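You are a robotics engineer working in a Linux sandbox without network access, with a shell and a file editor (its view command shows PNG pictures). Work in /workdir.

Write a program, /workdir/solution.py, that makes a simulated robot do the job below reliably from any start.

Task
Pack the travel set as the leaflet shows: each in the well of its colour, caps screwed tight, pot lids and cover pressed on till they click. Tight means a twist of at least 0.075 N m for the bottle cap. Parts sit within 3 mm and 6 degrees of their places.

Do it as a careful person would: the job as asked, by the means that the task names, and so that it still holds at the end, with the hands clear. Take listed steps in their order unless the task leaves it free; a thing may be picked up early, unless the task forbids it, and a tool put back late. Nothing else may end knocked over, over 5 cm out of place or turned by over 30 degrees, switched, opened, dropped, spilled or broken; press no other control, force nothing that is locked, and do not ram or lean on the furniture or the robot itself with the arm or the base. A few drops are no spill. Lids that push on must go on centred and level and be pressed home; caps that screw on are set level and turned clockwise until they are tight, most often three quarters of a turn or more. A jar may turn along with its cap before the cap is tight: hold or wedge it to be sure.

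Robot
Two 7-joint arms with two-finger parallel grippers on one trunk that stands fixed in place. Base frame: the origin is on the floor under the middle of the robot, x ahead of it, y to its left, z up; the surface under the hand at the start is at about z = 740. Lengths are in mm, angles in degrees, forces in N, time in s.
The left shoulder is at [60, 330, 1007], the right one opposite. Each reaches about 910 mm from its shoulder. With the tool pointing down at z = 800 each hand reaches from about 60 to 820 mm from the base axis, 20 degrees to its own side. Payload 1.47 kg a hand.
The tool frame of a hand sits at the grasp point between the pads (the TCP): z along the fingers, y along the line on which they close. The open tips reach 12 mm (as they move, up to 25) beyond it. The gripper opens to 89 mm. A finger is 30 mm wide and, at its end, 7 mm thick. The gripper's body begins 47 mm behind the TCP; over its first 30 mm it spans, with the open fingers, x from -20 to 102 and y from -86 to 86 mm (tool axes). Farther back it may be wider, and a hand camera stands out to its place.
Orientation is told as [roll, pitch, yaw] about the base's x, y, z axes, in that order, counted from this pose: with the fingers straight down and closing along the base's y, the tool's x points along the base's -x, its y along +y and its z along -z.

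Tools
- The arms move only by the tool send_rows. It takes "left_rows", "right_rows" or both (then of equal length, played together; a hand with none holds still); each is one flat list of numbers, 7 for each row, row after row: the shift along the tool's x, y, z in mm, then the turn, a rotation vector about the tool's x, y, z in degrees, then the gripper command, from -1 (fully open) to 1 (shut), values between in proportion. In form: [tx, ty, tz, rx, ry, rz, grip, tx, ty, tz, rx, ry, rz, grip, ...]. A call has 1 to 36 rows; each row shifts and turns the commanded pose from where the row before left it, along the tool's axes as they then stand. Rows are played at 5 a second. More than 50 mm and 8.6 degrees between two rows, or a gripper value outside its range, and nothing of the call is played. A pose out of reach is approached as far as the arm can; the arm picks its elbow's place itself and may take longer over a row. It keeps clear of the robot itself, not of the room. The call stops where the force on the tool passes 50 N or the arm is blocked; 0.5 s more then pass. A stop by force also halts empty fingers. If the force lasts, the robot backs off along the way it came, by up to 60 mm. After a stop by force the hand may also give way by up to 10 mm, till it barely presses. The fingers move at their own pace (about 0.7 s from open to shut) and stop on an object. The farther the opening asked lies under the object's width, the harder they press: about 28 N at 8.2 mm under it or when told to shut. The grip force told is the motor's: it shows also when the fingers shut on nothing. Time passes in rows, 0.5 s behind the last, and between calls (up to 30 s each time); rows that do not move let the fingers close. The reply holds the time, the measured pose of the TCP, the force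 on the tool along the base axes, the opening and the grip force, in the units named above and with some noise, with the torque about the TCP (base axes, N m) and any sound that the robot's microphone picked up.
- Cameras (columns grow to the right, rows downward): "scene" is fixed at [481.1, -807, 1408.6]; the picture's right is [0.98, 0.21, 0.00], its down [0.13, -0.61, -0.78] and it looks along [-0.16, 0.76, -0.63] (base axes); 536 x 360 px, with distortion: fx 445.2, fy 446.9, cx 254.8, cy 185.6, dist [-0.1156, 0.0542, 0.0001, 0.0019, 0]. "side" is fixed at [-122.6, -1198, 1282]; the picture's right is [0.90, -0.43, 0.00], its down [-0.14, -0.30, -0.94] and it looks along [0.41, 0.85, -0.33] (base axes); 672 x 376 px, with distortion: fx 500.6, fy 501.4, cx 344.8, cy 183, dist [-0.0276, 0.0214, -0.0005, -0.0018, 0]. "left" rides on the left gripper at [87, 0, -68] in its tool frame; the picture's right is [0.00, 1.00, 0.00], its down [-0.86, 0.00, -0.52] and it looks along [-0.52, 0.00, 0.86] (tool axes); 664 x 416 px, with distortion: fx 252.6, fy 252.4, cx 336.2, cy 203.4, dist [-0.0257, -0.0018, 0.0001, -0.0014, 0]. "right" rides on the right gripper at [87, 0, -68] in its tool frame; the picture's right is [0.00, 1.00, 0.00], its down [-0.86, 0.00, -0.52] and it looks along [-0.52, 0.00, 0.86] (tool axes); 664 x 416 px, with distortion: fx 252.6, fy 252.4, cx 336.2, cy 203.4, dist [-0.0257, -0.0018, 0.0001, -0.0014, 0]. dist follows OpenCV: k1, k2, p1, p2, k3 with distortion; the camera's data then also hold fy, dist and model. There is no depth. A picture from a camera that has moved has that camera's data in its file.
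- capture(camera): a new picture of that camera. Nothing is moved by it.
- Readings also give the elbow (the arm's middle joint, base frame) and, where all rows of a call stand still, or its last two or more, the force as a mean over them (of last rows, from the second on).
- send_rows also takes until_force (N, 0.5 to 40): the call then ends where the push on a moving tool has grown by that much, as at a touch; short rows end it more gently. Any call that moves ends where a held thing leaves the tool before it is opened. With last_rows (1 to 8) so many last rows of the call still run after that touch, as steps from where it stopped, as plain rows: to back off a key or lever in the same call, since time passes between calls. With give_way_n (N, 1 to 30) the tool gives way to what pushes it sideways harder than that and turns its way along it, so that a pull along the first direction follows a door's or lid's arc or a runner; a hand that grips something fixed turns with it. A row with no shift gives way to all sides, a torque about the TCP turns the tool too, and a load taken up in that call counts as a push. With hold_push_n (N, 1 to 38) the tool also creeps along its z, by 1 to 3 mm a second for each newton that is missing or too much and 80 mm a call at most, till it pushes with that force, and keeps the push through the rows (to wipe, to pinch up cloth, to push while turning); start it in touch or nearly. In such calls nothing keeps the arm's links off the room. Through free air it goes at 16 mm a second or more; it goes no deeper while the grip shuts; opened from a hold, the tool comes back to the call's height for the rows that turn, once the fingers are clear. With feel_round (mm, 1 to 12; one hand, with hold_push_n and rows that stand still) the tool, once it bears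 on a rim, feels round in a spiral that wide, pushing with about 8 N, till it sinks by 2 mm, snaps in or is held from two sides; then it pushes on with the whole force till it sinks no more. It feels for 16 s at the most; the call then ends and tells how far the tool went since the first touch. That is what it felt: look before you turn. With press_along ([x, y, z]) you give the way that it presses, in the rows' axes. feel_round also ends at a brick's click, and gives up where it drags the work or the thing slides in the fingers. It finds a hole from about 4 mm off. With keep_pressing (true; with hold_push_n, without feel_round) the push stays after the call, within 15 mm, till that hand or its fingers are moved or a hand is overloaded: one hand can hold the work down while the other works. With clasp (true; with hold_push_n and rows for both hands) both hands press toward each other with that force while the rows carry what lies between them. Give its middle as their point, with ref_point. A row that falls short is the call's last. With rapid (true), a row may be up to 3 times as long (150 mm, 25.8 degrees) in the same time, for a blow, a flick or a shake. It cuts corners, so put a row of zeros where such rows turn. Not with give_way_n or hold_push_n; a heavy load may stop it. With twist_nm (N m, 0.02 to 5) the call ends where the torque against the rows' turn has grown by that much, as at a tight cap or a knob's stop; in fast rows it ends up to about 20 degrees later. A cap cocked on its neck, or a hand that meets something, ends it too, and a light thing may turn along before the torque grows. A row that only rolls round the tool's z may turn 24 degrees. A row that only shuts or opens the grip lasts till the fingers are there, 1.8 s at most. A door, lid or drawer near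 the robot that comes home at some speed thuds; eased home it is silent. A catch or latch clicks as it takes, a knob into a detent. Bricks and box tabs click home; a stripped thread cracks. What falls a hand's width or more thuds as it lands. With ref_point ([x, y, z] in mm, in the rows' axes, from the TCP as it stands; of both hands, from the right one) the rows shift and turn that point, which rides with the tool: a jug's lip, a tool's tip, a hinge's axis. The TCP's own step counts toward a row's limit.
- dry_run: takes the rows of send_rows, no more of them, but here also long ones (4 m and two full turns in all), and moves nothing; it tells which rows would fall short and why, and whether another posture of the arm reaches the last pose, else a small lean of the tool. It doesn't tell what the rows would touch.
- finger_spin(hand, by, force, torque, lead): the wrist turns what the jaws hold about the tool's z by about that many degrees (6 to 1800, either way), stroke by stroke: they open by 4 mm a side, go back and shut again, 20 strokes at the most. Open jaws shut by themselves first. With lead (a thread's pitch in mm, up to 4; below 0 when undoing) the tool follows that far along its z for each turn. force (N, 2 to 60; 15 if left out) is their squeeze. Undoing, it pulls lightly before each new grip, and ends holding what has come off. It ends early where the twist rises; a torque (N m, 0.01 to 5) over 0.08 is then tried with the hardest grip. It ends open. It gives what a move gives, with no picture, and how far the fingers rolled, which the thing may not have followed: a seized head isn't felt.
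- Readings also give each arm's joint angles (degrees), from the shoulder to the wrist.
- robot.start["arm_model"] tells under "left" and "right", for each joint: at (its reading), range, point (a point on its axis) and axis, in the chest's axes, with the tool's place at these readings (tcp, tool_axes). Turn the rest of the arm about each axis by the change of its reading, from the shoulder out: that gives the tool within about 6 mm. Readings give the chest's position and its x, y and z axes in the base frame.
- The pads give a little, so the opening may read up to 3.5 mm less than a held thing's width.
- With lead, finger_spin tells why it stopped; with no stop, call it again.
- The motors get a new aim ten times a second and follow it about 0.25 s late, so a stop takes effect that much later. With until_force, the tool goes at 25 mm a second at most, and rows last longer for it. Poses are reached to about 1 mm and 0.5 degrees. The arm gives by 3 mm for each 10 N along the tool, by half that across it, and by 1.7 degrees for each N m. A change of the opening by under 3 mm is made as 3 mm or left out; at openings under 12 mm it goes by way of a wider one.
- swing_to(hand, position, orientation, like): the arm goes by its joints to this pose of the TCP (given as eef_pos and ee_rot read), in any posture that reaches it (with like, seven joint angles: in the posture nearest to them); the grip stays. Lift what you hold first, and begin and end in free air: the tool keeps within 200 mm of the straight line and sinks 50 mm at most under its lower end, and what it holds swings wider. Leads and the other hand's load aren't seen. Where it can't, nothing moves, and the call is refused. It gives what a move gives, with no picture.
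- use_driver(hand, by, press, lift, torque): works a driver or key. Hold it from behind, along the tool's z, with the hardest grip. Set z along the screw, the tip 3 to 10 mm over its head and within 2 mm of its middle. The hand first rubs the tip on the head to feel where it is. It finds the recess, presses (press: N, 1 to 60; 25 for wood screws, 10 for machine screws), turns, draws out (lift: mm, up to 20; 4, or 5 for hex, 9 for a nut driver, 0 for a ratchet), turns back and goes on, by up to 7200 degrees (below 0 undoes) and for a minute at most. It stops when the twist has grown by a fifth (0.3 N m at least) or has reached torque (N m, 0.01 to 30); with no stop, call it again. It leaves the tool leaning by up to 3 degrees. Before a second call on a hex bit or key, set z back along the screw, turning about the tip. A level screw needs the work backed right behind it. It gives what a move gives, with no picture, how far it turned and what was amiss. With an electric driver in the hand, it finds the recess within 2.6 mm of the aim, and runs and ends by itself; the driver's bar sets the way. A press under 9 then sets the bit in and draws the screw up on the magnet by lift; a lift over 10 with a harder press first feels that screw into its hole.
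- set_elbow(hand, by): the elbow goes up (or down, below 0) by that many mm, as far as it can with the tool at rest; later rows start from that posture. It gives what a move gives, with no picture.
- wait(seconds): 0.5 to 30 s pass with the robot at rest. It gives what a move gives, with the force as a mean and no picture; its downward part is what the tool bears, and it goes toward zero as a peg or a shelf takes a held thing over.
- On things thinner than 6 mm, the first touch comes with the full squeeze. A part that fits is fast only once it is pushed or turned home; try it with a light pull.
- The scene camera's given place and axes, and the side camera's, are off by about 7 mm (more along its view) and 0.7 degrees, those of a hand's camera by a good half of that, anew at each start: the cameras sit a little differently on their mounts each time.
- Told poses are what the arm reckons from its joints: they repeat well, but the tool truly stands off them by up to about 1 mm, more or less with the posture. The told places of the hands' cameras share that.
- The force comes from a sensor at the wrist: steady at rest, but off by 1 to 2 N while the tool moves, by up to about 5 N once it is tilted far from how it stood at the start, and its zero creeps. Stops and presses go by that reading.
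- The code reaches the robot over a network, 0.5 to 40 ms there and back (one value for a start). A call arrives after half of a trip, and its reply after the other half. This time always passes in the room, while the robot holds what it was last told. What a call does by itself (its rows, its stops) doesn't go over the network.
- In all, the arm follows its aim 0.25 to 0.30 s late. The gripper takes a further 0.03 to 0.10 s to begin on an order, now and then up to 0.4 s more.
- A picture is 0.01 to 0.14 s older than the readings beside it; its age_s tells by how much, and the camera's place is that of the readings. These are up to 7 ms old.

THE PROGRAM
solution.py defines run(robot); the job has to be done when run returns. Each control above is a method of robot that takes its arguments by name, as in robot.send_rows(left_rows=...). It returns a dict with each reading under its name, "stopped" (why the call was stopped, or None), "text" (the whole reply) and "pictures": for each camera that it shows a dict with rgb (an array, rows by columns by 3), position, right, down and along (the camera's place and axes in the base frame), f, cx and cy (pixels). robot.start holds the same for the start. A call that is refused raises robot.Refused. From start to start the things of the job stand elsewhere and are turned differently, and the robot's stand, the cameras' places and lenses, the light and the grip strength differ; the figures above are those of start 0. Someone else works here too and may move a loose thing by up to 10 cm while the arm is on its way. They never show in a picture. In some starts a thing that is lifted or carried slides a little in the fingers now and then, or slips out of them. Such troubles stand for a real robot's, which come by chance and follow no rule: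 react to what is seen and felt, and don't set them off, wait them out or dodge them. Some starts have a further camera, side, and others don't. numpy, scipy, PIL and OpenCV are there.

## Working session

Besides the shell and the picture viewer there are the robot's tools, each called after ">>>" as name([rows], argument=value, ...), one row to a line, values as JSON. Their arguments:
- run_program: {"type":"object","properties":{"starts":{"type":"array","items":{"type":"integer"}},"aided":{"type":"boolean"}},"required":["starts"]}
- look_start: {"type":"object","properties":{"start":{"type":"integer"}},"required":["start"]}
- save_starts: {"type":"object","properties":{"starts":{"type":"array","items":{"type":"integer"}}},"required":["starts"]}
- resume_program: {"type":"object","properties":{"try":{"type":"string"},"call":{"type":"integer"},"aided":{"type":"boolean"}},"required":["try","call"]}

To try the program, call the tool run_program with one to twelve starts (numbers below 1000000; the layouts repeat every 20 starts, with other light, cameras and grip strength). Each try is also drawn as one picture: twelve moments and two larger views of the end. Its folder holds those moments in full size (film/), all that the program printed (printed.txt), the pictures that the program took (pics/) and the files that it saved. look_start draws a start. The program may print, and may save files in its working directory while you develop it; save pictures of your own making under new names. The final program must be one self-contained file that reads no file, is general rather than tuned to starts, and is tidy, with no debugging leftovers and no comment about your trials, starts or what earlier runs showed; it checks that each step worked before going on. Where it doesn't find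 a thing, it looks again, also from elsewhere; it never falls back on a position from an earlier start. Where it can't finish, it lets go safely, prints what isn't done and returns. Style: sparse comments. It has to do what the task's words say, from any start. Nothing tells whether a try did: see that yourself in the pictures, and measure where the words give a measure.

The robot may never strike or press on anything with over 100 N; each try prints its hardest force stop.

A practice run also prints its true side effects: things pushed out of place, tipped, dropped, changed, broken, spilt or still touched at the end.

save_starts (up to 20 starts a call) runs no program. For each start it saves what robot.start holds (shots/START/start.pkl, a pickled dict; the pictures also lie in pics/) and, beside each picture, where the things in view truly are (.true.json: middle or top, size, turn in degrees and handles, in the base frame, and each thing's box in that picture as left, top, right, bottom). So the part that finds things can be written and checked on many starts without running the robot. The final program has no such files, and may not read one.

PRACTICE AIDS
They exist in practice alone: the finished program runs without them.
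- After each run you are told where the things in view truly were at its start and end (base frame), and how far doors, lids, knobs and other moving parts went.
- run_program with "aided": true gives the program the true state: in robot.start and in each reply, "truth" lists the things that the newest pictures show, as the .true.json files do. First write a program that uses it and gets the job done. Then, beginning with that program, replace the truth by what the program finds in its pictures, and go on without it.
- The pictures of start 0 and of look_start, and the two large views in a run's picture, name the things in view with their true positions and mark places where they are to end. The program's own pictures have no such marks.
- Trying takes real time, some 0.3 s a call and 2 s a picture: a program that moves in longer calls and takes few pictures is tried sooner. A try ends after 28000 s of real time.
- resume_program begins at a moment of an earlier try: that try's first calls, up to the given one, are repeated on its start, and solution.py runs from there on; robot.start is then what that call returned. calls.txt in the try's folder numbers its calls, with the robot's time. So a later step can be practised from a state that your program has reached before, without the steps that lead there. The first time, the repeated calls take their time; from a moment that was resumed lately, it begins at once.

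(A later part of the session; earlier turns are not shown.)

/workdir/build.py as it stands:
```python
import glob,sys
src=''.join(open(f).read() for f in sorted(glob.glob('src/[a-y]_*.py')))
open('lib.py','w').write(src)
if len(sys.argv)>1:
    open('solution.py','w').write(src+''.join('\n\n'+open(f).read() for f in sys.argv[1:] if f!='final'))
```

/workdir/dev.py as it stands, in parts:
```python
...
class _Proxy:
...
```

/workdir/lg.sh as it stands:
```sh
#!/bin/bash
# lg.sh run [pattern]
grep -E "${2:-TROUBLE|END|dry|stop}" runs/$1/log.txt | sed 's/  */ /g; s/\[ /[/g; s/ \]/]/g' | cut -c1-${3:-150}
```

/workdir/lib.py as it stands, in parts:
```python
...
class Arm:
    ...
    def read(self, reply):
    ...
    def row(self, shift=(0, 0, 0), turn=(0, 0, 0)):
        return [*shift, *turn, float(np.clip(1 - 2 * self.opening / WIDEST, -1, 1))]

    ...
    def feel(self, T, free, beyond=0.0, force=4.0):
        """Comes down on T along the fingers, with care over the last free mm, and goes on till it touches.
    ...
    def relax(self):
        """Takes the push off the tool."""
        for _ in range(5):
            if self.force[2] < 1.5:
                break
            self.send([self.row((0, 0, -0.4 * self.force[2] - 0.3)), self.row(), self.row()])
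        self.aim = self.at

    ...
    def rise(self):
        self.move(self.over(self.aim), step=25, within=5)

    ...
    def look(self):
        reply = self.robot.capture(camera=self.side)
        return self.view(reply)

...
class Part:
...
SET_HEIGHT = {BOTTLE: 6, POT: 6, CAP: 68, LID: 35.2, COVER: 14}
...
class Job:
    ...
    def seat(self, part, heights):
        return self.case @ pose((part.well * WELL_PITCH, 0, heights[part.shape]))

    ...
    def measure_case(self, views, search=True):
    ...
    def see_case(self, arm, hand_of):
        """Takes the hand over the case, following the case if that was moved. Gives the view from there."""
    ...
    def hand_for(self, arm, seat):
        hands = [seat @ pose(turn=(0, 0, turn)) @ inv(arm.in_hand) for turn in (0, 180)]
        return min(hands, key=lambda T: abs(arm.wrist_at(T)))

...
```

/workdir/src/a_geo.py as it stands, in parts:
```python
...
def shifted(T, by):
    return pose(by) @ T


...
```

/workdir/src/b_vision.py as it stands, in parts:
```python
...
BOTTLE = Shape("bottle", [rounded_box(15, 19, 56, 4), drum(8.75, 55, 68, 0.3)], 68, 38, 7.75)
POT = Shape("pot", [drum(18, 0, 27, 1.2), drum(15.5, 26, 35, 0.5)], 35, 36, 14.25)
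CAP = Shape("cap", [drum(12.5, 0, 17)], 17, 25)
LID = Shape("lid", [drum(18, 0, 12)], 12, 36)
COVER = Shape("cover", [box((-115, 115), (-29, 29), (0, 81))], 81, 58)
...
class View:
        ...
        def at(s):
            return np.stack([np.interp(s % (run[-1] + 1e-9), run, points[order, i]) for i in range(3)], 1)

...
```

```bash
cd /workdir && ./lg.sh 015_start5 "." 170 | sed -n '59,82p'; sed -n '118,140p' runs/015_start5/calls_full.txt | cut -c1-200; ls runs/015_start5/pics | tr '\n' ' '; echo;  ./lg.sh 015_start17 "." 170 | awk -F'[][ ]' '$2>=405 && $2<=426'; sed -n '560,580p' runs/015_start17/calls_full.txt | cut -c1-200
```

```text
[110 144s] PACK pink cap
[113 147s] fit recheck pink cap 1 [369. 18.7 754.5] y23.7 t1.8 d [0.3 -0. -0.] [0. 0. 0.] s0.95 n42
[113 147s] fit recheck pink cap 18 [368.9 18.7 754.5] y23.3 t0.8 d [-0.1 -0. 0.] [1.3 0.9 -0.4] s0.97 n483
[118 153s] feel pick right [369.3 18.9 776.6] left 0.7 off [0.4 0.2] [0. -0.2 0.4]
[119 154s] take pink cap right w24.8 yaw -126 j7 12.1 [-0.5 0. 21.9]
[120 154s] fit learn_hold pink cap 1 [369.5 19.3 754.7] y-126.4 t0.8 d [0.9 0. -0.1] [-0. -0. -0.] s0.95 n37
[123 157s] fit measure_case case 1 [454.2 -114.8 758.] y-90.0 t0.0 d [-0.2 0.4 -0.] [0. 0. 0.1] s0.89 n209
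[123 157s] fit measure_case case 1 [454.2 -114.8 758.] y-90.0 t0.0 d [-0.2 0.4 -0.] [0. 0. 0.1] s0.90 n212
[123 157s] fit check_hold pink cap 1 [453.8 -31.3 852.6] y-89.9 t0.3 d [-2.8 -0. 2.7] [-0. 0. 0.] s0.90 n36
[123 157s] fit check_hold pink cap 1 [453.8 -32.6 851.] y-89.9 t8.9 d [-4.1 0. 4.3] [-0. -9.2 0.] s1.00 n41
[123 157s] fit check_hold pink cap 1 [453.8 -32.6 851.1] y-89.9 t8.4 d [-10. 0. 4.2] [-0. -8.7 0.] s1.00 n41
[123 157s] fit check_hold pink cap 1 [453.8 -32.7 850.9] y-89.9 t8.7 d [1.8 0. 4.4] [-0. -8.9 -0.] s1.00 n41
[123 157s] fit check_hold pink cap 1 [453.9 -32.8 850.9] y-89.9 t7.4 d [-4.3 0. -1.6] [-0. -7.7 -0.] s1.00 n40
[123 157s] fit check_hold pink cap 1 [453.9 -32.8 850.9] y-89.9 t7.4 d [-4.2 0. 10.3] [-0. -7.7 0.] s1.00 n41
[123 157s] fit base_offset pink bottle 1 [454.6 -29.6 786.] y-90.0 t0.0 d [0.4 -0.4 -0.] [0. 0. 0.] s0.90 n69
[129 164s] feel put_in right [454.6 -29.5 851.5] left 2.6 off [-0.1 0.] [0. -0.6 0.9]
[132 166s] fit measure_case case 1 [454. -114.5 758.] y-90.0 t0.0 d [-0.2 0.3 -0.] [-0. 0. -0.] s0.83 n227
[132 166s] fit measure_case case 1 [454. -114.5 758.] y-90.1 t0.0 d [-0.2 0.4 -0.] [-0. 0. -0.1] s0.81 n224
[132 166s] fit confirm pink cap 1 [454.1 -28.9 822.5] y-90.0 t0.0 d [0. 0. 0.] [0. 0. -0.] s0.00 n0
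[134 168s] fit measure_case case 1 [454. -114. 758.] y-90.1 t0.0 d [-0. 0.4 -0.] [0. 0. -0.1] s0.70 n198
[134 168s] fit measure_case case 1 [454. -114. 758.] y-90.1 t0.0 d [-0. 0.5 -0.] [0. 0. -0.1] s0.71 n200
[139 174s] feel screw right [454.1 -28.2 845.2] left 0.3 off [0.2 0.1] [0. -0.5 0.4]
[140 175s] TROUBLE the fingers missed the pink cap
[164 200s] fit measure_case case 6 [454.6 -114.8 758.] y-90.0 t0.0 d [0.5 -0.8 0.] [-0. 0. 0.1] s0.76 n807
118 send_rows right feel<w<pick [369.3, 18.9, 776.6] [-0.2, 0.2, -126.4] F[0.0, -0.2, 0.4] M[0.03, 0.0, 0.0] w39.2 f0.0 j[9.6, 22.9, 38.2, 128.7, -24.2, 35.2, 12.1]  
119 send_rows right grip<take<w [369.3, 18.9, 776.4] [-0.2, 0.2, -126.4] F[0.0, -0.4, 0.4] M[0.06, 0.0, 0.0] w24.8 f27.2 j[9.6, 22.9, 38.2, 128.7, -24.2, 35.2, 12.1]  
120 capture right _lk<learn_hold<pick 
121 send_rows right move<pick<pack [369.4, 19.0, 796.5] [-0.2, 0.2, -126.4] F[-0.1, -0.2, 0.1] M[0.04, -0.01, -0.01] w24.8 f27.8 j[7.9, 19.9, 40.5, 128.6, -20.8, 37.6, 9.8]  
122 send_rows right move<travel<see_case [453.7, -28.8, 877.0] [0.2, -0.3, -89.9] F[0.2, -0.4, 0.1] M[0.06, 0.03, -0.01] w24.8 f27.8 j[-5.3, 15.3, 45.1, 118.7, -14.3, 51.3, -42.3]  
123 capture right _lk<see_case<put_in 
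124 send_rows right move<put_in<pack [453.9, -29.3, 881.9] [0.2, 8.7, -89.9] F[0.0, -0.3, 0.1] M[0.05, 0.0, -0.01] w24.8 f28.3 j[-12.4, 11.3, 48.7, 124.4, -2.2, 42.9, -53.2]  
125 send_rows right feel<w<put_in [453.5, -32.2, 869.3] [0.2, 8.7, -89.9] F[0.0, -0.3, 0.3] M[0.04, 0.0, 0.0] w24.8 f28.1 j[-12.0, 12.5, 47.9, 125.5, -3.4, 41.0, -52.8]  
126 send_rows right feel<w<put_in [454.4, -31.6, 865.7] [0.2, 8.7, -89.9] F[0.0, -0.4, 0.0] M[0.06, 0.0, -0.01] w24.8 f28.5 j[-11.6, 13.2, 47.5, 125.5, -4.2, 40.5, -52.2]  
127 send_rows right feel<w<put_in [454.3, -31.5, 862.3] [0.2, 8.7, -89.9] F[-0.1, -0.3, 0.3] M[0.04, -0.01, -0.01] w24.8 f27.8 j[-11.4, 13.6, 47.3, 125.6, -4.6, 40.0, -52.0]  
128 send_rows right feel<w<put_in [454.5, -30.1, 859.1] [0.2, 8.7, -89.9] F[0.0, -0.7, 0.2] M[0.1, -0.01, -0.01] w24.8 f27.5 j[-10.9, 14.3, 47.0, 125.5, -5.3, 39.6, -51.4]  
129 send_rows right feel<w<put_in [454.6, -29.5, 851.5] [0.2, 8.6, -89.9] F[0.0, -0.6, 0.9] M[0.04, 0.02, 0.0] w24.8 f28.4 j[-10.1, 15.4, 46.2, 125.8, -6.6, 38.5, -50.6] stopped in row 5 (right hand):
130 send_rows right grip<release<put_in [454.6, -29.5, 851.4] [0.2, 8.6, -89.9] F[0.1, -0.3, 0.2] M[0.05, 0.01, -0.01] w35.2 f0.1 j[-10.1, 15.5, 46.2, 125.8, -6.6, 38.5, -50.6]  
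131 send_rows right move<rise<put_in [454.6, -29.9, 872.0] [0.2, 8.6, -89.9] F[-0.1, -0.4, 0.1] M[0.06, -0.01, -0.01] w35.2 f0.0 j[-11.6, 12.6, 47.7, 124.8, -3.6, 41.5, -52.4]  
132 capture right _lk<confirm<pack 
133 send_rows right move<travel<see_case [454.3, -29.1, 870.6] [0.0, 0.3, -32.5] F[0.0, -0.7, 0.1] M[0.11, 0.01, 0.0] w35.2 f0.0 j[-12.1, 18.6, 52.3, 118.7, -18.4, 51.3, -96.9]  
134 capture right _lk<see_case<screw 
135 send_rows right feel<w<screw [454.2, -29.0, 869.5] [0.0, 0.3, -32.6] F[0.0, -0.5, 0.2] M[0.09, 0.0, 0.0] w35.2 f0.1 j[-12.0, 18.7, 52.2, 118.8, -18.5, 51.1, -96.8]  
136 send_rows right feel<w<screw [454.1, -28.1, 865.4] [0.0, 0.3, -32.6] F[0.0, -0.6, 0.3] M[0.09, 0.0, -0.01] w35.2 f0.1 j[-11.5, 19.3, 51.8, 118.8, -19.2, 50.7, -96.3]  
137 send_rows right feel<w<screw [454.1, -28.2, 862.7] [0.0, 0.3, -32.6] F[-0.1, -0.5, 0.2] M[0.08, -0.01, -0.01] w35.2 f0.0 j[-11.3, 19.6, 51.6, 118.9, -19.5, 50.3, -96.1]  
138 send_rows right feel<w<screw [454.2, -28.3, 859.8] [0.0, 0.3, -32.6] F[-0.1, -0.5, 0.4] M[0.08, -0.02, -0.01] w35.2 f0.0 j[-11.2, 19.9, 51.3, 119.1, -19.8, 50.0, -95.9]  
139 send_rows right feel<w<screw [454.1, -28.2, 845.2] [0.0, 0.3, -32.6] F[0.0, -0.5, 0.4] M[0.08, 0.0, -0.01] w35.2 f0.1 j[-10.0, 21.6, 50.0, 119.7, -21.8, 48.2, -94.5]  
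140 send_rows right grip<screw<pack [454.0, -28.3, 845.1] [0.0, 0.3, -32.6] F[0.0, -0.6, 0.4] M[0.09, 0.0, -0.01] w0.0 f22.0 j[-10.0, 21.6, 50.0, 119.8, -21.8, 48.2, -94.5]  
000_left.json 000_left.png 000_right.json 000_right.png 000_scene.json 000_scene.png 000_side.json 000_side.png 006_left.json 006_left.png 009_left.json 009_left.png 013_left.json 013_left.png 016_right.json 016_right.png 019_right.json 019_right.png 023_right.json 023_right.png 029_left.json 029_left.png 032_left.json 032_left.png 036_left.json 036_left.png 041_right.json 041_right.png 044_right.json 044_right.png 048_right.json 048_right.png 051_right.json 051_right.png 055_right.json 055_right.png 064_right.json 064_right.png 068_right.json 068_right.png 078_right.json 078_right.png 082_right.json 082_right.png 091_right.json 091_right.png 094_right.json 094_right.png 105_right.json 105_right.png 108_right.json 108_right.png 117_right.json 117_right.png 120_right.json 120_right.png 131_right.json 131_right.png 134_right.json 134_right.png 142_right.json 142_right.png 145_right.json 145_right.png 155_right.json 155_right.png 157_right.json 157_right.png 174_left.json 174_left.png 177_left.json 177_left.png 181_left.json 181_left.png 184_right.json 184_right.png 187_right.json 187_right.png 190_right.json 190_right.png 195_right.json 195_right.png 205_left.json 205_left.png 208_left.json 208_left.png 212_left.json 212_left.png 215_left.json 215_left.png 218_right.json 218_right.png 221_right.json 221_right.png 224_right.json 224_right.png 228_right.json 228_right.png 232_right.json 232_right.png 242_left.json 242_left.png 245_left.json 245_left.png 249_left.json 249_left.png 252_right.json 252_right.png 255_right.json 255_right.png 258_right.json 258_right.png 
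[409 608s] feel put_in right [406.2 -154.3 794.7] left 3.8 off [-0.2 0.7] [-0.4 -0.5 1.]
[412 611s] fit measure_case case 1 [406.9 -111.7 758.] y-90.8 t0.0 d [0.3 0. -0.] [0. 0. 0.2] s0.93 n420
[412 611s] fit measure_case case 1 [406.9 -111.7 758.] y-90.8 t0.0 d [0.3 0. -0.] [0. 0. 0.2] s0.93 n421
[412 611s] fit confirm purple pot 1 [406.5 -154.5 769.] y-90.6 t0.8 d [0.2 -0.1 -0.5] [0.3 0.8 0.1] s1.00 n49
[412 611s] PACK yellow lid
[415 616s] fit recheck yellow lid 1 [262. -114. 752.8] y10.3 t8.2 d [-0.4 0.3 -0.] [-0. -0. 0.1] s0.98 n56
[415 616s] fit recheck yellow lid 9 [261.9 -113.9 753.2] y8.8 t14.0 d [-0.2 0. 0.4] [-0.1 -6.6 -1.2] s0.99 n316
[420 622s] feel pick right [257.4 -111.2 774.3] left -1.2 off [-0.1 -0.8] [-0.5 -0.5 0.7]
[421 623s] take yellow lid right w36.4 yaw 144 j7 106.9 [0.1 -0. 21.8]
[422 623s] fit learn_hold yellow lid 1 [260.6 -111.8 751.1] y143.9 t14.0 d [-2.7 -0.1 1.6] [-0. -0. -0.] s0.89 n58
[425 629s] fit measure_case case 1 [407.1 -111.3 758.] y-90.7 t0.0 d [0.2 0.4 -0.] [-0. 0. 0.1] s0.89 n247
[425 629s] fit measure_case case 1 [407.1 -111.2 758.] y-90.7 t0.0 d [0.2 0.4 -0.] [-0. 0. 0.1] s0.89 n246
[425 629s] fit check_hold yellow lid 1 [408.4 -68.2 851.2] y-90.9 t0.3 d [0.2 0.1 -0.6] [-0. 0. 0.] s0.74 n49
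[425 629s] fit check_hold yellow lid 1 [408.7 -64.5 851.6] y-90.9 t11.7 d [3.9 0.3 -0.9] [-0. -11.5 -0.] s0.74 n52
[425 629s] fit check_hold yellow lid 1 [408.6 -64.3 851.9] y-90.9 t10.9 d [-1.9 0.3 -1.2] [-0. -10.7 -0.] s0.75 n52
[425 629s] fit check_hold yellow lid 1 [408.6 -66.6 848.8] y-90.9 t19.7 d [7.9 0.2 1.8] [-0. -19.6 -0.] s0.71 n49
[425 629s] fit check_hold yellow lid 1 [408.7 -64.6 851.5] y-90.9 t11.8 d [3.9 0.3 -6.9] [-0. -11.7 -0.] s0.80 n55
[425 629s] fit check_hold yellow lid 1 [408.7 -64.3 851.9] y-90.9 t10.9 d [4.1 0.3 4.8] [-0. -10.8 -0.] s0.77 n54
[425 629s] fit base_offset yellow pot 1 [407.9 -68.6 769.5] y-90.7 t0.0 d [0.2 -0.1 -0.] [-0. 0. 0.] s1.00 n49
560 send_rows right feel<w<press [408.9, -69.7, 837.3] [-0.2, -0.2, -91.3] F[-0.4, -0.5, 0.8] M[0.08, -0.06, -0.02] w11.9 f0.0 j[32.4, 5.1, 4.4, 134.3, -0.7, 40.8, -51.5]  
561 send_rows right feel<w<press [409.0, -68.1, 833.5] [-0.1, -0.2, -91.3] F[-0.5, -0.8, 0.7] M[0.11, -0.08, -0.02] w11.9 f0.1 j[32.4, 5.8, 4.5, 134.2, -0.8, 40.2, -51.3]  
562 send_rows right feel<w<press [408.3, -68.8, 830.3] [-0.1, -0.2, -91.3] F[-0.8, -0.8, 0.6] M[0.11, -0.11, -0.02] w11.9 f0.0 j[32.4, 6.1, 4.5, 134.5, -0.8, 39.6, -51.2]  
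563 send_rows right feel<w<press [409.8, -68.9, 827.2] [-0.1, -0.2, -91.3] F[-1.0, -0.4, 0.8] M[0.06, -0.14, -0.01] w11.9 f0.1 j[32.3, 6.7, 4.4, 134.4, -0.9, 39.2, -51.3]  
564 send_rows right feel<w<press [408.5, -69.1, 823.5] [-0.2, -0.2, -91.3] F[-0.8, -0.4, 0.8] M[0.07, -0.12, -0.02] w11.9 f0.1 j[32.4, 7.0, 4.5, 134.8, -1.0, 38.5, -51.2] stopped in row 4 (right hand)
565 send_rows right press<pack<_p [409.5, -68.2, 823.0] [-0.2, -0.3, -91.3] F[-1.6, -1.3, 3.8] M[-0.01, -0.04, -0.02] w12.2 f0.2 j[32.4, 7.3, 4.5, 134.5, -1.1, 38.6, -51.1]  
566 send_rows right press<pack<_p [409.8, -68.3, 822.8] [0.2, -0.1, -91.3] F[-2.7, -2.4, 6.6] M[-0.03, -0.02, -0.01] w12.2 f0.7 j[32.4, 7.1, 4.4, 134.8, -1.3, 38.0, -50.9]  
567 send_rows right press<pack<_p [410.1, -68.9, 822.6] [0.0, 0.2, -91.3] F[-2.5, -3.1, 10.0] M[-0.04, 0.06, -0.01] w12.2 f0.9 j[32.2, 7.2, 4.5, 134.8, -0.7, 38.0, -51.5]  
568 send_rows right press<pack<_p [410.1, -68.9, 822.3] [0.1, 0.1, -91.4] F[-2.5, -4.3, 13.8] M[-0.11, 0.05, -0.01] w12.2 f0.8 j[32.2, 7.2, 4.5, 134.9, -0.9, 37.8, -51.3]  
569 send_rows right press<pack<_p [410.3, -68.7, 822.2] [0.2, 0.1, -91.4] F[-2.7, -4.8, 15.6] M[-0.15, 0.08, -0.01] w12.2 f0.7 j[32.2, 7.2, 4.5, 134.8, -0.9, 37.8, -51.2]  
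570 send_rows right press<pack<_p [410.1, -68.1, 822.1] [0.2, -0.4, -91.0] F[-2.0, -5.2, 19.1] M[-0.27, 0.1, -0.02] w12.2 f0.7 j[32.4, 7.4, 4.5, 134.5, -1.5, 38.2, -50.9]  
571 send_rows right press<pack<_p [410.2, -68.2, 822.0] [0.3, -0.1, -91.1] F[-2.8, -4.9, 22.3] M[-0.32, 0.11, -0.01] w12.2 f0.9 j[32.4, 7.3, 4.5, 134.8, -1.4, 37.8, -51.0]  
572 send_rows right press<pack<_p [410.2, -67.9, 821.9] [0.3, -0.2, -91.2] F[-2.0, -6.0, 25.5] M[-0.34, 0.09, -0.02] w12.2 f0.8 j[32.4, 7.4, 4.5, 134.7, -1.4, 37.8, -50.8]  
573 send_rows right press<pack<_p [410.2, -68.0, 821.9] [0.3, 0.3, -91.4] F[-1.6, -5.4, 28.3] M[-0.4, -0.01, -0.01] w12.2 f1.0 j[32.2, 7.2, 4.6, 135.0, -0.7, 37.4, -51.3]  
574 send_rows right press<pack<_p [410.4, -68.0, 821.7] [0.3, 0.4, -91.4] F[-3.0, -5.3, 31.9] M[-0.43, 0.02, -0.01] w12.2 f0.6 j[32.1, 7.3, 4.6, 135.0, -0.7, 37.4, -51.4]  
575 send_rows right press<pack<_p [410.1, -67.7, 821.6] [0.4, 0.2, -91.1] F[-1.3, -5.6, 34.7] M[-0.48, -0.03, -0.01] w12.9 f2.1 j[32.2, 7.3, 4.6, 135.0, -1.0, 37.3, -51.3]  
576 send_rows right press<pack<_p [410.3, -68.0, 821.1] [0.3, -0.1, -91.2] F[-1.4, -5.0, 37.7] M[-0.46, -0.06, -0.01] w12.9 f1.3 j[32.3, 7.4, 4.5, 134.8, -1.3, 37.6, -50.9]  
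577 send_rows right relax<press<pack [403.8, -70.7, 817.2] [-0.8, 0.0, -91.1] F[0.8, -0.7, 3.6] M[0.06, -0.13, -0.01] w12.2 f0.5 j[31.9, 7.2, 4.9, 135.7, -0.2, 37.7, -51.9]  ['heard: snap']
578 send_rows right relax<press<pack [402.8, -71.5, 817.2] [-1.0, 0.0, -91.1] F[0.9, 0.6, 3.4] M[0.07, -0.15, -0.03] w12.2 f0.8 j[31.9, 7.1, 4.9, 135.8, 0.0, 37.9, -52.1]  
579 send_rows right relax<press<pack [402.4, -71.4, 818.3] [-1.2, -0.1, -91.1] F[-0.7, -0.1, 0.6] M[0.02, -0.11, -0.02] w11.9 f0.0 j[31.9, 7.0, 4.9, 135.7, 0.0, 38.3, -52.2]  
580 send_rows right move<rise<press [401.8, -71.8, 871.3] [-1.1, -0.1, -91.1] F[-0.6, -0.8, 0.6] M[0.12, -0.09, -0.02] w11.9 f0.1 j[31.5, 0.5, 5.3, 133.1, 0.8, 47.3, -52.6]  
```

```bash
cd /workdir && cat truth.py load.py mont.py; python -c "
import json
d=json.load(open('shots/17/pics/000_scene.true.json'))
print(type(d)); 
for t in (d if isinstance(d,list) else d.get('things',d)): print(t)
" | cut -c1-260 | head -30
```

```text
import json,glob,pickle
def truth(s):
    seen={}
    for f in sorted(glob.glob(f'shots/{s}/pics/*.true.json')):
        for t in json.load(open(f))['things']:
            seen[(t['name'],tuple(t.get('centre',t.get('top',[0]))))]=t
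    return list(seen.values())
if __name__=='__main__':
    for s in range(4,20):
        st=pickle.load(open(f'shots/{s}/start.pkl','rb'))
        print('==',s,len(st['pictures']),st['left_eef_pos'],st['right_eef_pos'])
        o=[]
        for t in sorted(truth(s),key=lambda t:t['name']):
            if 'size' not in t: o.append(str(t)); continue
            o.append(f"{t['name'].split()[-1]}{tuple(int(x) for x in t['centre'])}y{int(t['yaw'])}"+(f" T{t['tilt']}" if t['tilt'] else '')+ (str(t['size']) if t['name'].split()[-1] not in ('cap','lid','pot','bottle','cover','case','board','leaflet') else ''))
        print('   ','; '.join(o).replace(', ',','))
import json,cv2,glob,numpy as np
def loadpic(f):
    d=json.load(open(f[:-4]+'.json')); d={k:(np.array(v,float) if isinstance(v,list) else v) for k,v in d.items()}
    d['rgb']=cv2.imread(f)[:,:,::-1].copy(); return d
import cv2,sys,glob,numpy as np
def mont(fs,out='pics/a.png',cols=2,sc=1,crop=None,gain=1):
    ims=[cv2.imread(f) if isinstance(f,str) else f for f in fs]
    if crop: ims=[i[crop[1]:crop[3],crop[0]:crop[2]] for i in ims]
    ims=[cv2.resize(i,None,fx=sc,fy=sc,interpolation=cv2.INTER_CUBIC if sc>1 else cv2.INTER_AREA) for i in ims]
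    h=max(i.shape[0] for i in ims); w=max(i.shape[1] for i in ims)
    ims=[np.pad(i,((0,h-i.shape[0]),(0,w-i.shape[1]),(0,0))) for i in ims]
    while len(ims)%cols: ims.append(ims[0]*0)
    cv2.imwrite(out,np.clip(np.vstack([np.hstack(ims[i:i+cols]) for i in range(0,len(ims),cols)])*float(gain),0,255).astype(np.uint8))
<class 'dict'>
{'name': 'travel case', 'centre': [403.0, -115.0, 758.0], 'size': [230.0, 58.0, 24.0], 'yaw': -90.0, 'tilt': 0, 'foot_top_z': [746.0, 770.0], 'box': [193, 197, 272, 287]}
{'name': 'travel bottle', 'centre': [274.0, -347.0, 774.0], 'size': [30.0, 38.0, 68.0], 'yaw': 146.0, 'tilt': 0, 'foot_top_z': [740.0, 808.0], 'box': [102, 275, 129, 307]}
{'name': 'cream pot', 'centre': [366.0, 50.0, 761.0], 'size': [36.0, 36.0, 35.0], 'yaw': 124.0, 'tilt': 12, 'foot_top_z': [738.0, 783.0], 'box': [250, 174, 265, 194]}
{'name': 'travel bottle', 'centre': [323.0, -55.0, 780.0], 'size': [30.0, 38.0, 68.0], 'yaw': -90.0, 'tilt': 0, 'foot_top_z': [746.0, 814.0], 'box': [207, 186, 228, 216]}
{'name': 'cream pot', 'centre': [355.0, -326.0, 757.0], 'size': [36.0, 36.0, 35.0], 'yaw': -138.0, 'tilt': 0, 'foot_top_z': [740.0, 775.0], 'box': [145, 292, 167, 317]}
{'name': 'travel bottle', 'centre': [323.0, -115.0, 780.0], 'size': [30.0, 38.0, 68.0], 'yaw': -90.0, 'tilt': 0, 'foot_top_z': [746.0, 814.0], 'box': [191, 204, 214, 234]}
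{'name': 'bottle cap', 'centre': [450.0, 42.0, 753.0], 'size': [25.0, 25.0, 17.0], 'yaw': -175.0, 'tilt': 23, 'foot_top_z': [739.0, 766.0], 'box': [281, 195, 293, 207]}
{'name': 'pot lid', 'centre': [260.0, -115.0, 752.0], 'size': [36.0, 36.0, 12.0], 'yaw': -90.0, 'tilt': 0, 'foot_top_z': [746.0, 758.0], 'box': [172, 208, 189, 224]}
{'name': 'bottle cap', 'centre': [248.0, -193.0, 754.0], 'size': [25.0, 25.0, 17.0], 'yaw': -113.0, 'tilt': 0, 'foot_top_z': [746.0, 763.0], 'box': [149, 230, 162, 243]}
{'name': 'pot lid', 'centre': [274.0, 82.0, 746.0], 'size': [36.0, 36.0, 12.0], 'yaw': -65.0, 'tilt': 0, 'foot_top_z': [740.0, 752.0], 'box': [225, 162, 239, 174]}
{'name': 'bottle cap', 'centre': [228.0, -54.0, 753.0], 'size': [25.0, 25.0, 17.0], 'yaw': -110.0, 'tilt': 25, 'foot_top_z': [738.0, 768.0], 'box': [179, 191, 191, 199]}
{'name': 'case cover', 'centre': [490.0, -115.0, 786.0], 'size': [230.0, 58.0, 81.0], 'yaw': -90.0, 'tilt': 0, 'foot_top_z': [746.0, 827.0], 'box': [228, 192, 309, 306]}
{'name': 'black work board', 'centre': [378.0, -115.0, 743.0], 'size': [300.0, 290.0, 6.0], 'yaw': -90.0, 'tilt': 0, 'foot_top_z': [740.0, 746.0], 'box': [129, 174, 314, 323]}
{'name': 'travel leaflet', 'centre': [707.0, -59.0, 873.0], 'size': [420.0, 193.0, 265.0], 'yaw': -109.0, 'tilt': 0, 'foot_top_z': [740.0, 1005.0], 'box': [269, 150, 503, 380]}
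```

```bash
cd /workdir && python - <<'E'
import cv2,numpy as np
ims=[]
for r,n in (('015_start5','131_right'),('015_start5','134_right'),('015_start5','142_right')):
    im=cv2.imread(f'runs/{r}/pics/{n}.png'); ims.append(cv2.resize(im[150:350,236:436],None,fx=2,fy=2,interpolation=cv2.INTER_CUBIC))
cv2.imwrite('pics/a.png',np.hstack(ims))
E
```

```text
(no output)
```

View /workdir/pics/a.png

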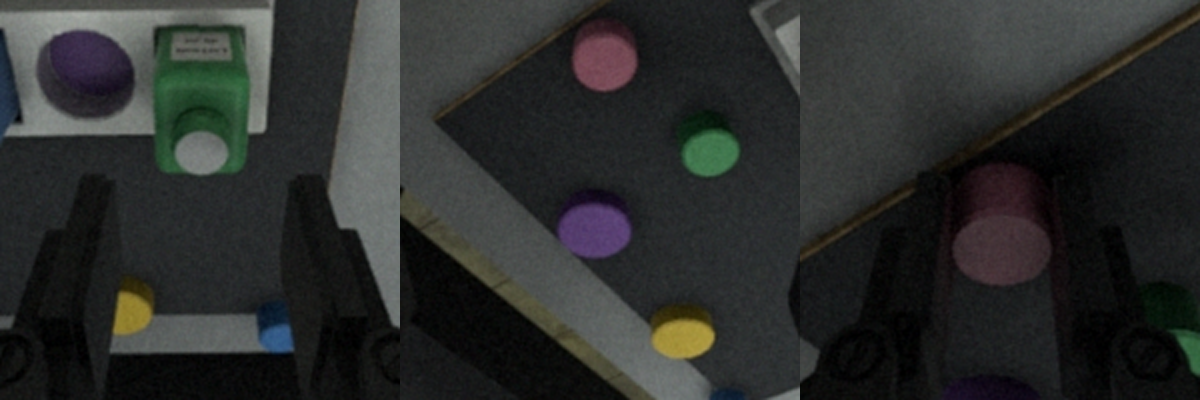

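```bash
cd /workdir && python - <<'E'
import cv2,numpy as np
ims=[]
for r,n in (('015_start5','142_right'),('015_start5','145_right'),('015_start5','155_right')):
    im=cv2.imread(f'runs/{r}/pics/{n}.png'); ims.append(np.clip(cv2.resize(im[190:330,276:396],None,fx=4,fy=4,interpolation=cv2.INTER_CUBIC)*2.0,0,255).astype(np.uint8))
cv2.imwrite('pics/a.png',np.hstack(ims))
E
```

```text
(no output)
```

View /workdir/pics/a.png

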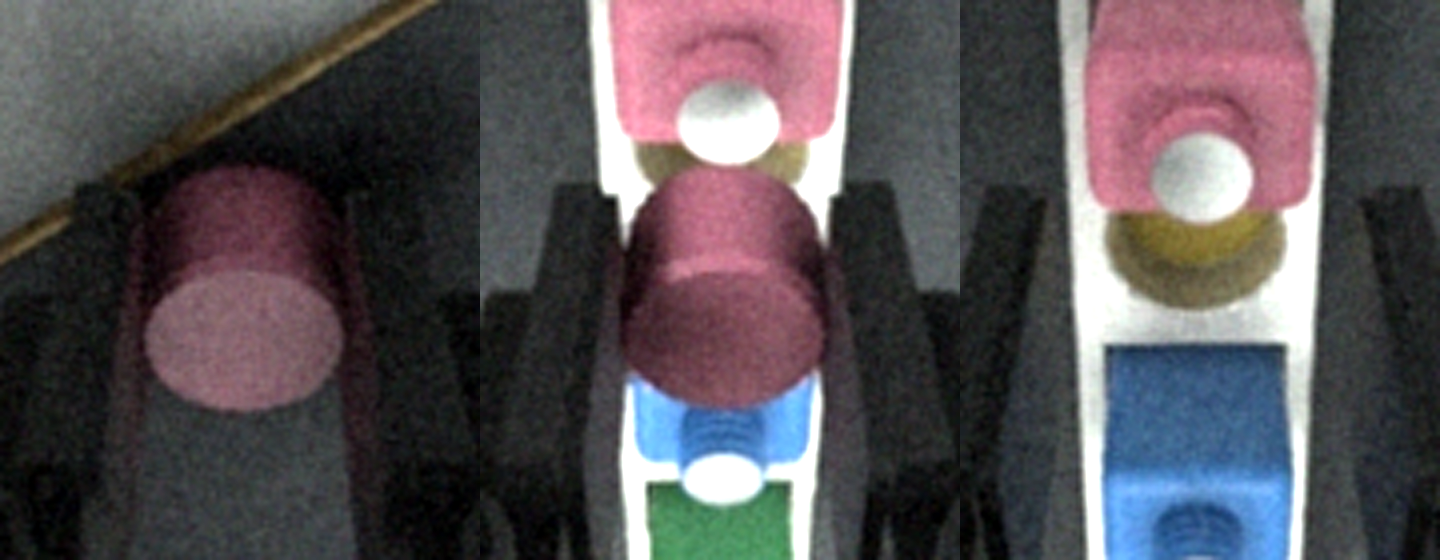

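```bash
cd /workdir && ./lg.sh 015_start13 "learn_hold|check_hold|feel put_in|feel press|confirm|cover" 150 | sed 's/fit //' | awk '!(/check_hold/ && s==$1){print} {if(/check_hold/) s=$1}'
```

```text
[46 56s] found cover [535.4 -8.7 785.6] y-89.6 t0.2
[56 77s] learn_hold pink bottle 1 [345.5 -249.9 773.5] y39.1 t0.2 d [-0.4 0.1 0.3] [-0. 0.3 0.] s0.89 n104
[59 81s] check_hold pink bottle 1 [447.4 75. 879.] y90.1 t0.5 d [-0.6 0.2 0.6] [0. 0.3 0.] s0.76 n91
[65 89s] feel put_in right [447.7 76.9 808.] left 0.3 off [-0. -0.1] [0.3 0.2 0.2]
[68 91s] confirm pink bottle 1 [447.8 77.2 785.1] y-90.5 t1.4 d [-0. 0. -1.] [1.3 0.2 -0.7] s1.00 n87
[79 107s] learn_hold blue bottle 1 [366.6 50.5 779.8] y90.0 t0.3 d [-0.6 0.1 0.6] [-0. 0.2 0.] s0.86 n83
[83 112s] check_hold blue bottle 1 [447.5 -8.7 880.6] y90.4 t0.5 d [-0.4 -0.1 -0.2] [-0. 0. 0.] s0.96 n90
[89 120s] feel put_in left [447. -8.7 807.7] left 0.4 off [-0.3 -0.2] [0. 0.2 0.4]
[92 122s] confirm blue bottle 1 [446.4 -9. 784.8] y-89.7 t0.5 d [-1.2 -0. -1.2] [-0.2 -0.5 -0.2] s1.00 n89
[103 139s] learn_hold green bottle 1 [372.4 -36.1 779.5] y-14.5 t0.4 d [-1.2 0.2 0.7] [0. 0.3 0.] s0.82 n85
[106 144s] check_hold green bottle 1 [447.2 -94.4 879.2] y-89.1 t0.5 d [-0.4 -0.2 -0.] [0. 0. -0.] s0.97 n102
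[112 152s] feel put_in right [449.1 -94.3 809.2] left 0.4 off [0.6 -0.3] [0.2 -0.1 -0.1]
[115 154s] confirm green bottle 1 [447.6 -93.8 784.6] y-90.1 t1.0 d [-0.6 -0.1 -1.4] [-0.1 -1. -0.3] s1.00 n93
[126 168s] learn_hold pink cap 1 [272.9 48.3 754.5] y180.0 t27.0 d [0.7 -0.1 -1.4] [0. -0. -0.] s1.00 n37
[129 174s] check_hold pink cap 1 [446.7 77.5 856.5] y90.3 t0.2 d [-0.8 -0.2 0.4] [0. -0. 0.] s1.00 n38
[135 181s] feel put_in left [447.6 78.2 844.6] left -0.8 off [0. -0.5] [0.1 0.3 0.7]
[138 183s] confirm pink cap 1 [449.1 77.6 822.4] y-90.6 t2.5 d [-0.1 0. -0.1] [1.5 2. -0.] s0.68 n42
[178 262s] confirm pink cap 1 [451. 77.6 816.9] y-90.2 t0.7 d [0.1 0.3 0.] [0.7 -0.2 -0.] s1.00 n23
[189 276s] learn_hold blue cap 1 [273. -115.5 752.5] y-161.5 t21.9 d [-0.5 -0.2 0.1] [0. 0. -0.] s1.00 n41
[192 281s] check_hold blue cap 1 [450.1 -8.5 854.5] y-90.2 t0.3 d [-0.5 0.1 0.6] [-0. -0. 0.] s0.88 n36
[198 288s] feel put_in right [450.5 -7.6 845.6] left 0.2 off [0.2 0.2] [-0.6 0.3 1.4]
[201 290s] confirm blue cap 1 [450.4 -7.8 822.1] y-90.5 t1.4 d [-0.1 -0. -0.4] [-1.2 -0.7 0.] s0.93 n27
[280 411s] confirm blue cap 1 [452.5 -5.8 816.8] y-89.5 t0.6 d [-0. 0. 0.] [0.5 -0.1 0.] s1.00 n23
[290 422s] learn_hold green cap 1 [305.9 -69.5 754.] y-135.2 t0.3 d [0.6 -0.1 0.2] [0. -0. -0.] s0.95 n40
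[293 426s] check_hold green cap 1 [453.7 -91.7 854.2] y-89.4 t0.0 d [0.2 0.1 0.2] [-0. -0. 0.] s0.90 n38
[299 432s] feel put_in right [452.9 -92.9 848.5] left 4.0 off [-0.2 -0.1] [-0.2 0. 0.2]
[301 433s] check_hold green cap 1 [453.4 -91.4 854.5] y-89.5 t0.0 d [0.1 0.2 0.3] [-0. 0. 0.] s0.90 n38
[307 439s] feel put_in right [453.5 -92.4 849.2] left 4.7 off [0.2 0.4] [0.2 0. -0.1]
[309 440s] check_hold green cap 1 [453.1 -91. 853.8] y-90.0 t0.1 d [0.5 0.2 0.1] [-0. 0. 0.] s0.86 n37
[315 447s] feel put_in right [454.9 -92.9 849.8] left 5.3 off [-0.4 0.1] [-0.1 0.1 -0.2]
[317 448s] check_hold green cap 1 [453.5 -91. 854.1] y-89.4 t0.1 d [-0.1 0.1 0.1] [-0. -0. 0.] s0.90 n38
[323 454s] feel put_in right [453.8 -91.1 849.8] left 5.3 off [0.1 0.2] [-0.2 -0.4 -0.1]
[325 455s] check_hold green cap 1 [453.8 -91.3 854.3] y-89.5 t0.0 d [0.1 0.1 -0.2] [-0. -0. 0.] s0.90 n38
[331 462s] feel put_in right [452.5 -92.3 847.8] left 3.3 off [0.3 0.3] [0.1 0.2 -0.7]
[333 463s] check_hold green cap 1 [453.2 -91.5 855.2] y-88.9 t0.1 d [-0. 0.1 -0.1] [-0. 0. 0.] s0.71 n30
[339 470s] feel put_in right [452.3 -93.7 844.8] left 0.4 off [0.3 0.] [0. 0.1 0.4]
[342 472s] confirm green cap 1 [453.1 -93.5 821.9] y-89.7 t2.4 d [0.4 -1.1 -0.6] [-1.7 1.7 -0.1] s1.00 n30
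[411 583s] confirm green cap 1 [454.8 -90.1 816.8] y-90.6 t0.2 d [0. 0.7 -0.] [0.2 0.1 -0.] s1.00 n25
[422 598s] learn_hold yellow pot 1 [331.1 199.2 757.9] y153.0 t0.2 d [-0.5 -0. 0.7] [-0. 0.2 -0.] s1.00 n102
[425 602s] check_hold yellow pot 1 [457.6 38.1 863.4] y89.1 t0.4 d [0.1 -0.4 -0.6] [0. 0.2 -0.] s0.64 n64
[431 610s] feel put_in left [455.5 37.3 795.2] left 4.4 off [0. -0.2] [0.2 0.3 0.1]
[434 612s] confirm yellow pot 1 [456.5 39.2 770.1] y-90.7 t1.6 d [0.3 1.4 0.5] [1.2 -1.1 -0.] s0.65 n31
[445 628s] learn_hold purple pot 1 [417.3 -171.9 760.7] y-150.7 t14.0 d [0. -0.1 -0.8] [-0. 0.4 0.] s0.98 n107
[448 632s] check_hold purple pot 1 [454.4 -47.8 863.1] y-90.7 t0.1 d [-0.6 0.3 0.7] [-0. 0.1 0.] s0.74 n81
[454 640s] feel put_in right [455.4 -47.1 795.9] left 3.6 off [-0.2 0.3] [-0.2 -0.3 -0.3]
[457 642s] confirm purple pot 1 [455.5 -47. 769.2] y-90.8 t0.9 d [-0.7 -0.5 -0.3] [0.9 -0.2 0.1] s1.00 n47
[469 658s] learn_hold yellow lid 1 [331.3 107.8 752.8] y129.8 t2.7 d [0.4 -0.2 -0.1] [0. 0. 0.] s0.97 n58
[472 662s] check_hold yellow lid 1 [458.1 39.9 852.1] y89.0 t0.2 d [-1.2 -0.3 1.2] [0. -0. 0.] s1.00 n60
[478 669s] feel put_in left [457.1 39.6 813.5] left 3.6 off [-0.4 -0.5] [0.1 0.7 0.6]
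[480 670s] check_hold yellow lid 1 [456.9 38. 852.4] y89.1 t0.2 d [-0.1 -0.2 0.1] [0. -0. 0.] s0.98 n61
[486 677s] feel put_in left [456.6 38.8 813.4] left 3.5 off [-0. 0.3] [0.2 0. 0.1]
[488 678s] check_hold yellow lid 1 [457.5 37.6 852.8] y89.1 t0.1 d [0.2 -0.1 -0.5] [0. 0. 0.] s1.00 n61
[494 685s] feel put_in left [458.4 38.1 815.] left 5.1 off [0.3 0.1] [0.1 0.2 0.3]
[496 686s] check_hold yellow lid 1 [457.9 37.9 853.] y88.6 t0.2 d [0.5 -0.1 -0.4] [0. 0. 0.] s0.98 n60
[502 693s] feel put_in left [456.9 39.9 813.1] left 3.2 off [-0. 0.1] [0.3 0.2 0.2]
[504 694s] check_hold yellow lid 1 [457.5 37.8 851.9] y88.7 t0.4 d [-0.2 0. 0.2] [-0. 0.1 0.] s1.00 n61
[510 701s] feel put_in left [455.4 38.7 810.2] left 0.3 off [-0.2 0.1] [0.2 0.2 1.2]
[513 704s] confirm yellow lid 1 [456.2 39.1 787.1] y-90.7 t0.6 d [-0.6 0.3 -0.1] [-0.3 -0.6 0.] s0.86 n44
[519 711s] feel press left [457. 38.7 818.4] left 1.5 off [0.1 -0.2] [0.3 -0.2 0.7]
[530 723s] confirm yellow lid 1 [453.8 41.2 785.9] y-90.5 t0.6 d [-0.9 1. -0.1] [-0.6 -0.1 0.] s0.88 n43
[540 734s] learn_hold purple lid 1 [452.2 190.7 746.6] y168.1 t1.6 d [0.6 0.1 -0.2] [-0. 0. -0.] s0.95 n58
[543 739s] check_hold purple lid 1 [454.7 -44.4 851.2] y89.9 t0.5 d [-1.6 -0.2 1.5] [0. 0. 0.] s0.95 n59
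[549 745s] feel put_in left [453.1 -45.4 808.6] left -1.0 off [-0.1 0.1] [0.3 0.1 0.8]
[552 748s] confirm purple lid 1 [453.6 -45.4 786.9] y-90.4 t1.2 d [-0.4 0.3 -0.3] [1.2 -0.4 -0.] s0.86 n44
[558 755s] feel press left [454.1 -45.7 818.3] left 1.4 off [-0.1 -0.1] [0.2 0.2 0.9]
[570 768s] confirm purple lid 1 [450.8 -44.4 786.] y-90.7 t0.9 d [-0.5 0.3 0.] [0.7 -0.6 0.1] s0.88 n43
[570 768s] PACK cover
[586 795s] recheck cover 1 [537.2 -8.3 785.5] y-89.9 t0.1 d [-0.2 -0.3 -0.2] [-0.1 -0.1 0.] s0.96 n210
[586 795s] recheck cover 7 [537.4 -8. 785.5] y-89.9 t0.3 d [0.2 0.2 0.] [-0. -0.2 0.] s0.95 n1170
[592 803s] take cover right w58.0 yaw -90 j7 -52.7 [-31.7 0. 36.2]
[593 803s] learn_hold cover 1 [537.8 -8.2 785.3] y-90.1 t0.3 d [-0.1 0.4 0.2] [0.1 0.3 0.3] s0.93 n96
[596 806s] check_hold cover 1 [452.6 -2.3 886.] y-91.2 t0.2 d [-0. -0.2 -0.2] [-0. 0. -0.1] s0.90 n88
[602 813s] feel put_in right [452.9 30. 845.5] left 8.9 off [-0.1 -0.3] [0.2 -0.2 0.]
[604 814s] check_hold cover 1 [452.5 -1.5 885.5] y-91.3 t1.9 d [0.4 -0.2 0.2] [-0. 0.9 0.] s0.97 n97
[610 821s] feel put_in right [451.6 32. 847.8] left 11.2 off [1. 0.8] [0.2 0. -0.6]
[612 822s] check_hold cover 1 [450.3 -1. 887.4] y-90.2 t0.8 d [0.2 -0.2 -0.5] [-0. 0.4 -0.] s0.86 n83
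[618 829s] feel put_in right [452.1 31. 845.5] left 8.9 off [0.4 0.3] [-0.5 -0.5 1.1]
[620 830s] check_hold cover 1 [450.3 -2.5 886.3] y-90.4 t1.1 d [0.1 -0.1 -0.5] [-0. 0.3 0.] s0.82 n80
[626 837s] feel put_in right [450.7 32. 845.8] left 9.2 off [-0.1 0.2] [0. 0.4 -1.]
[628 839s] check_hold cover 1 [451.1 -1.2 886.4] y-89.9 t0.6 d [0.1 -0.1 -0.4] [-0. -0. -0.] s0.85 n83
[634 846s] feel put_in right [449.1 31.6 834.7] left -1.9 off [0.9 0.1] [0.1 -0.2 -1.2]
[637 848s] confirm cover 1 [452.6 0. 792.3] y-89.8 t4.9 d [2.6 0. -8.2] [0. -4.9 0.] s0.96 n184
[643 856s] feel press right [4.503e+02 4.000e-01 8.593e+02] left 1.1 off [0.4 0.4] [0.2 0.2 0.4]
[656 871s] confirm cover 1 [449.3 -2.1 790.4] y-89.8 t0.4 d [0.1 -0.7 -2.6] [-0.3 -0.3 0.1] s1.00 n89
```

```bash
cd /workdir && cat > res.py <<'E'
def restore(robot, run, call):
    looks=[]
    with open(f'/workdir/runs/{run}/looks.pkl','rb') as f:
        try:
            while True: looks.append(_pk.load(f))
        except EOFError: pass
    looks=[l for l in looks if l['call']<=call]
    robot.start.setdefault('pictures',{})
    J=Job(robot); L=looks[-1]; S={s.name:s for s in (BOTTLE,POT,CAP,LID,COVER)}
    J.case,J.board=L['case'],L['board']; J.views=[]; J.first_views=[]
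    for n,c,w,T,st in L['parts'][:-1]:
        base=next((p for p in J.parts if p.colour==c),None)
        J.parts.append(Part(S[n],c,w,base,T,st))
    J.cover.T,J.cover.stage=L['parts'][-1][3:]
    for a in J.arms:
        l=[l for l in looks if l['side']==a.side][-1]
        a.camera.mount,a.camera.white=l['mount'],l['white']; a.opening=a.width
        if l is L and L['held']!='None':
            a.part=next(p for p in J.parts+[J.cover] if str(p)==L['held']); a.in_hand=L['in_hand']; a.seen_in_hand=L['seen']; a.held_width=a.width; a.opening=0
    return J
def part_named(J,n): return next(p for p in J.parts+[J.cover] if str(p)==n)
E
cat > t7.py <<'E'
def run(robot):
    robot=_Proxy(robot); J=restore(robot,'015_start13',293)
    arm=J.arms[1]; part=arm.part
    for off in ((0,0),(2,0),(0,2.5),(-2,-2),(0,-4),(3,2)):
        view=J.see_case(arm,lambda:J.hand_for(arm,J.seat(part,SET_HEIGHT)))
        c0=J.case.copy()
        hand=J.hand_for(arm,shifted(J.seat(part,SET_HEIGHT),(*off,0)))
        l=arm.feel(hand,10,2)
        t=_N[1]
        r=robot.send_rows(right_rows=arm.row()*2,hold_push_n=8,feel_round=5); arm.read(r); arm.aim=arm.at
        print(off,'left',round(l,1),'->',(arm.at[:3,3]-hand[:3,3]).round(1),arm.force,round(_N[1]-t,1),'s',r['stopped'],[x for x in r['text'].splitlines() if 'fe' in x[:40] or 'heard' in x])
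        if off==(0,0): print(r['text'][:1500])
        arm.relax(); arm.rise()
        J.measure_case([arm.look()],False); print('   case moved',(J.case-c0)[:2,3].round(1))
E
python build.py dev.py res.py t7.py
```

```text
(no output)
```

>>> resume_program(try="runs/015_start13", call=293)

```text
start 13: the program ran to its end; ended at 592 s after 74 calls; force stops 0; side effects: ts green lid is still touched; picture: runs/016_start13/film.png
truly, at the start (base frame, mm): travel case middle [447.0, -9.0, 758.0], turned -90.0 degrees; travel bottle middle [345.0, -249.0, 774.0], turned -141.0 degrees; cream pot middle [331.0, 199.0, 757.0], turned -168.0 degrees; travel bottle middle [366.0, 50.0, 780.0], turned -90.0 degrees; cream pot middle [416.0, -171.0, 761.0], turned -162.0 degrees; travel bottle middle [371.0, -35.0, 780.0], turned -14.0 degrees; bottle cap middle [272.0, 48.0, 753.0], turned 84.0 degrees; pot lid middle [329.0, 108.0, 752.0], turned -102.0 degrees; bottle cap middle [272.0, -116.0, 753.0], turned -42.0 degrees; pot lid middle [451.0, 191.0, 746.0], turned -121.0 degrees; bottle cap middle [304.0, -70.0, 754.0], turned -90.0 degrees; case cover middle [534.0, -9.0, 786.0], turned -90.0 degrees; black work board middle [422.0, -10.0, 743.0], turned -90.0 degrees; travel leaflet middle [725.0, -131.0, 873.0], turned -103.0 degrees; yellow t-shirt middle [382.0, -502.0, 763.0], its own corners (two of the hem, then the upper outer ends) [[293.0, -522.0, 742.0], [363.0, -581.0, 755.0], [437.0, -590.0, 751.0], [347.0, -401.0, 741.0]], the middle of its top edge [489.0, -535.0, 754.0], 24% lying open
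truly, at the end (base frame, mm): travel case middle [445.0, 4.0, 758.0], turned -87.0 degrees; travel bottle middle [450.0, 91.0, 792.0], turned -87.0 degrees; cream pot middle [331.0, 199.0, 757.0], turned -168.0 degrees; travel bottle middle [445.0, 4.0, 786.0], turned -88.0 degrees; cream pot middle [416.0, -172.0, 761.0], turned -162.0 degrees; travel bottle middle [450.0, -83.0, 820.0], turned -87.0 degrees; bottle cap middle [464.0, 91.0, 820.0], turned 0.0 degrees; pot lid middle [330.0, 109.0, 752.0], turned -102.0 degrees; bottle cap middle [445.0, 4.0, 817.0], turned 38.0 degrees; pot lid middle [451.0, 191.0, 746.0], turned -121.0 degrees; bottle cap middle [451.0, -83.0, 857.0], turned -52.0 degrees; case cover middle [535.0, -8.0, 786.0], turned -90.0 degrees; black work board middle [423.0, -9.0, 743.0], turned -90.0 degrees; travel leaflet middle [725.0, -131.0, 873.0], turned -103.0 degrees; yellow t-shirt middle [382.0, -502.0, 763.0], its own corners (two of the hem, then the upper outer ends) [[293.0, -522.0, 742.0], [363.0, -581.0, 755.0], [437.0, -590.0, 751.0], [347.0, -401.0, 741.0]], the middle of its top edge [489.0, -535.0, 754.0], 24% lying open
(0, 0) left 4.7 -> [-0.1 -6.4 -1.1] [2.4 0.7 6.5] 17.2 s None []
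clock: 449.2
left_eef_pos: [310.9, 480.3, 1020.1]
left_ee_rot: [-0.1, 0.2, -160.1]
left_contact_force: [0.5, 0.2, 0.5]
left_mean force: [0.63, 0.31, 0.55]
left_moment: [-0.03, 0.08, 0.0]
left_grip_width: 35.2
left_finger_force: 0.0
left_joint angles: [-63.8, -41.8, 24.6, 140.3, 16.4, 79.1, -28.2]
left_elbow: [8.9, 177.2, 1257.0]
right_eef_pos: [453.3, -98.9, 843.4]
right_ee_rot: [0.2, 0.1, -89.2]
right_contact_force: [2.4, 0.7, 6.5]
right_mean force: [-0.38, -0.09, 7.43]
right_moment: [-0.06, -0.13, -0.03]
right_grip_width: 24.8
right_finger_force: 25.7
right_joint angles: [34.3, 7.6, -3.9, 129.9, 0.8, 42.2, -61.0]
right_elbow: [137.0, -281.8, 1290.0]
right joints allow a turn about the tool's z of: [240.0, -110.0]
the right tool went since the first touch: [-1.4, -6.7, -5.4]
chest position: [0.0, -0.0, 1007.1]
chest axes: [[1.0, 0.0, 0.0001], [0.0, 1.0, 0.0], [-0.0001, 0.0, 1.0]]
   case moved [0. 0.]
(2, 0) left -0.8 -> [-3.   5.5 -1.5] [-2.2 -1.9  7.2] 17.1 s None []
   case moved [-0.7  2.6]
(0, 2.5) left -1.3 -> [-5.  -0.5 -2.1] [ 0.8 -2.8  8.8] 17.2 s None []
   case moved [-5.9  3. ]
(-2, -2) left -1.9 -> [ 3.4  5.7 -2.2] [-2.8  0.5  7.4] 17.2 s None []
   case moved [-0.5  3.2]
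(0, -4) left -1.9 -> [ 3.4  6.4 -2. ] [-2.3  0.3  6. ] 17.2 s None []
   case moved [1.4 1.5]
(3, 2) left -2.2 -> [ 3.2  5.5 -2.3] [-2.3  0.4  6.3] 17.2 s None []
   case moved [3.4 6.1]
```

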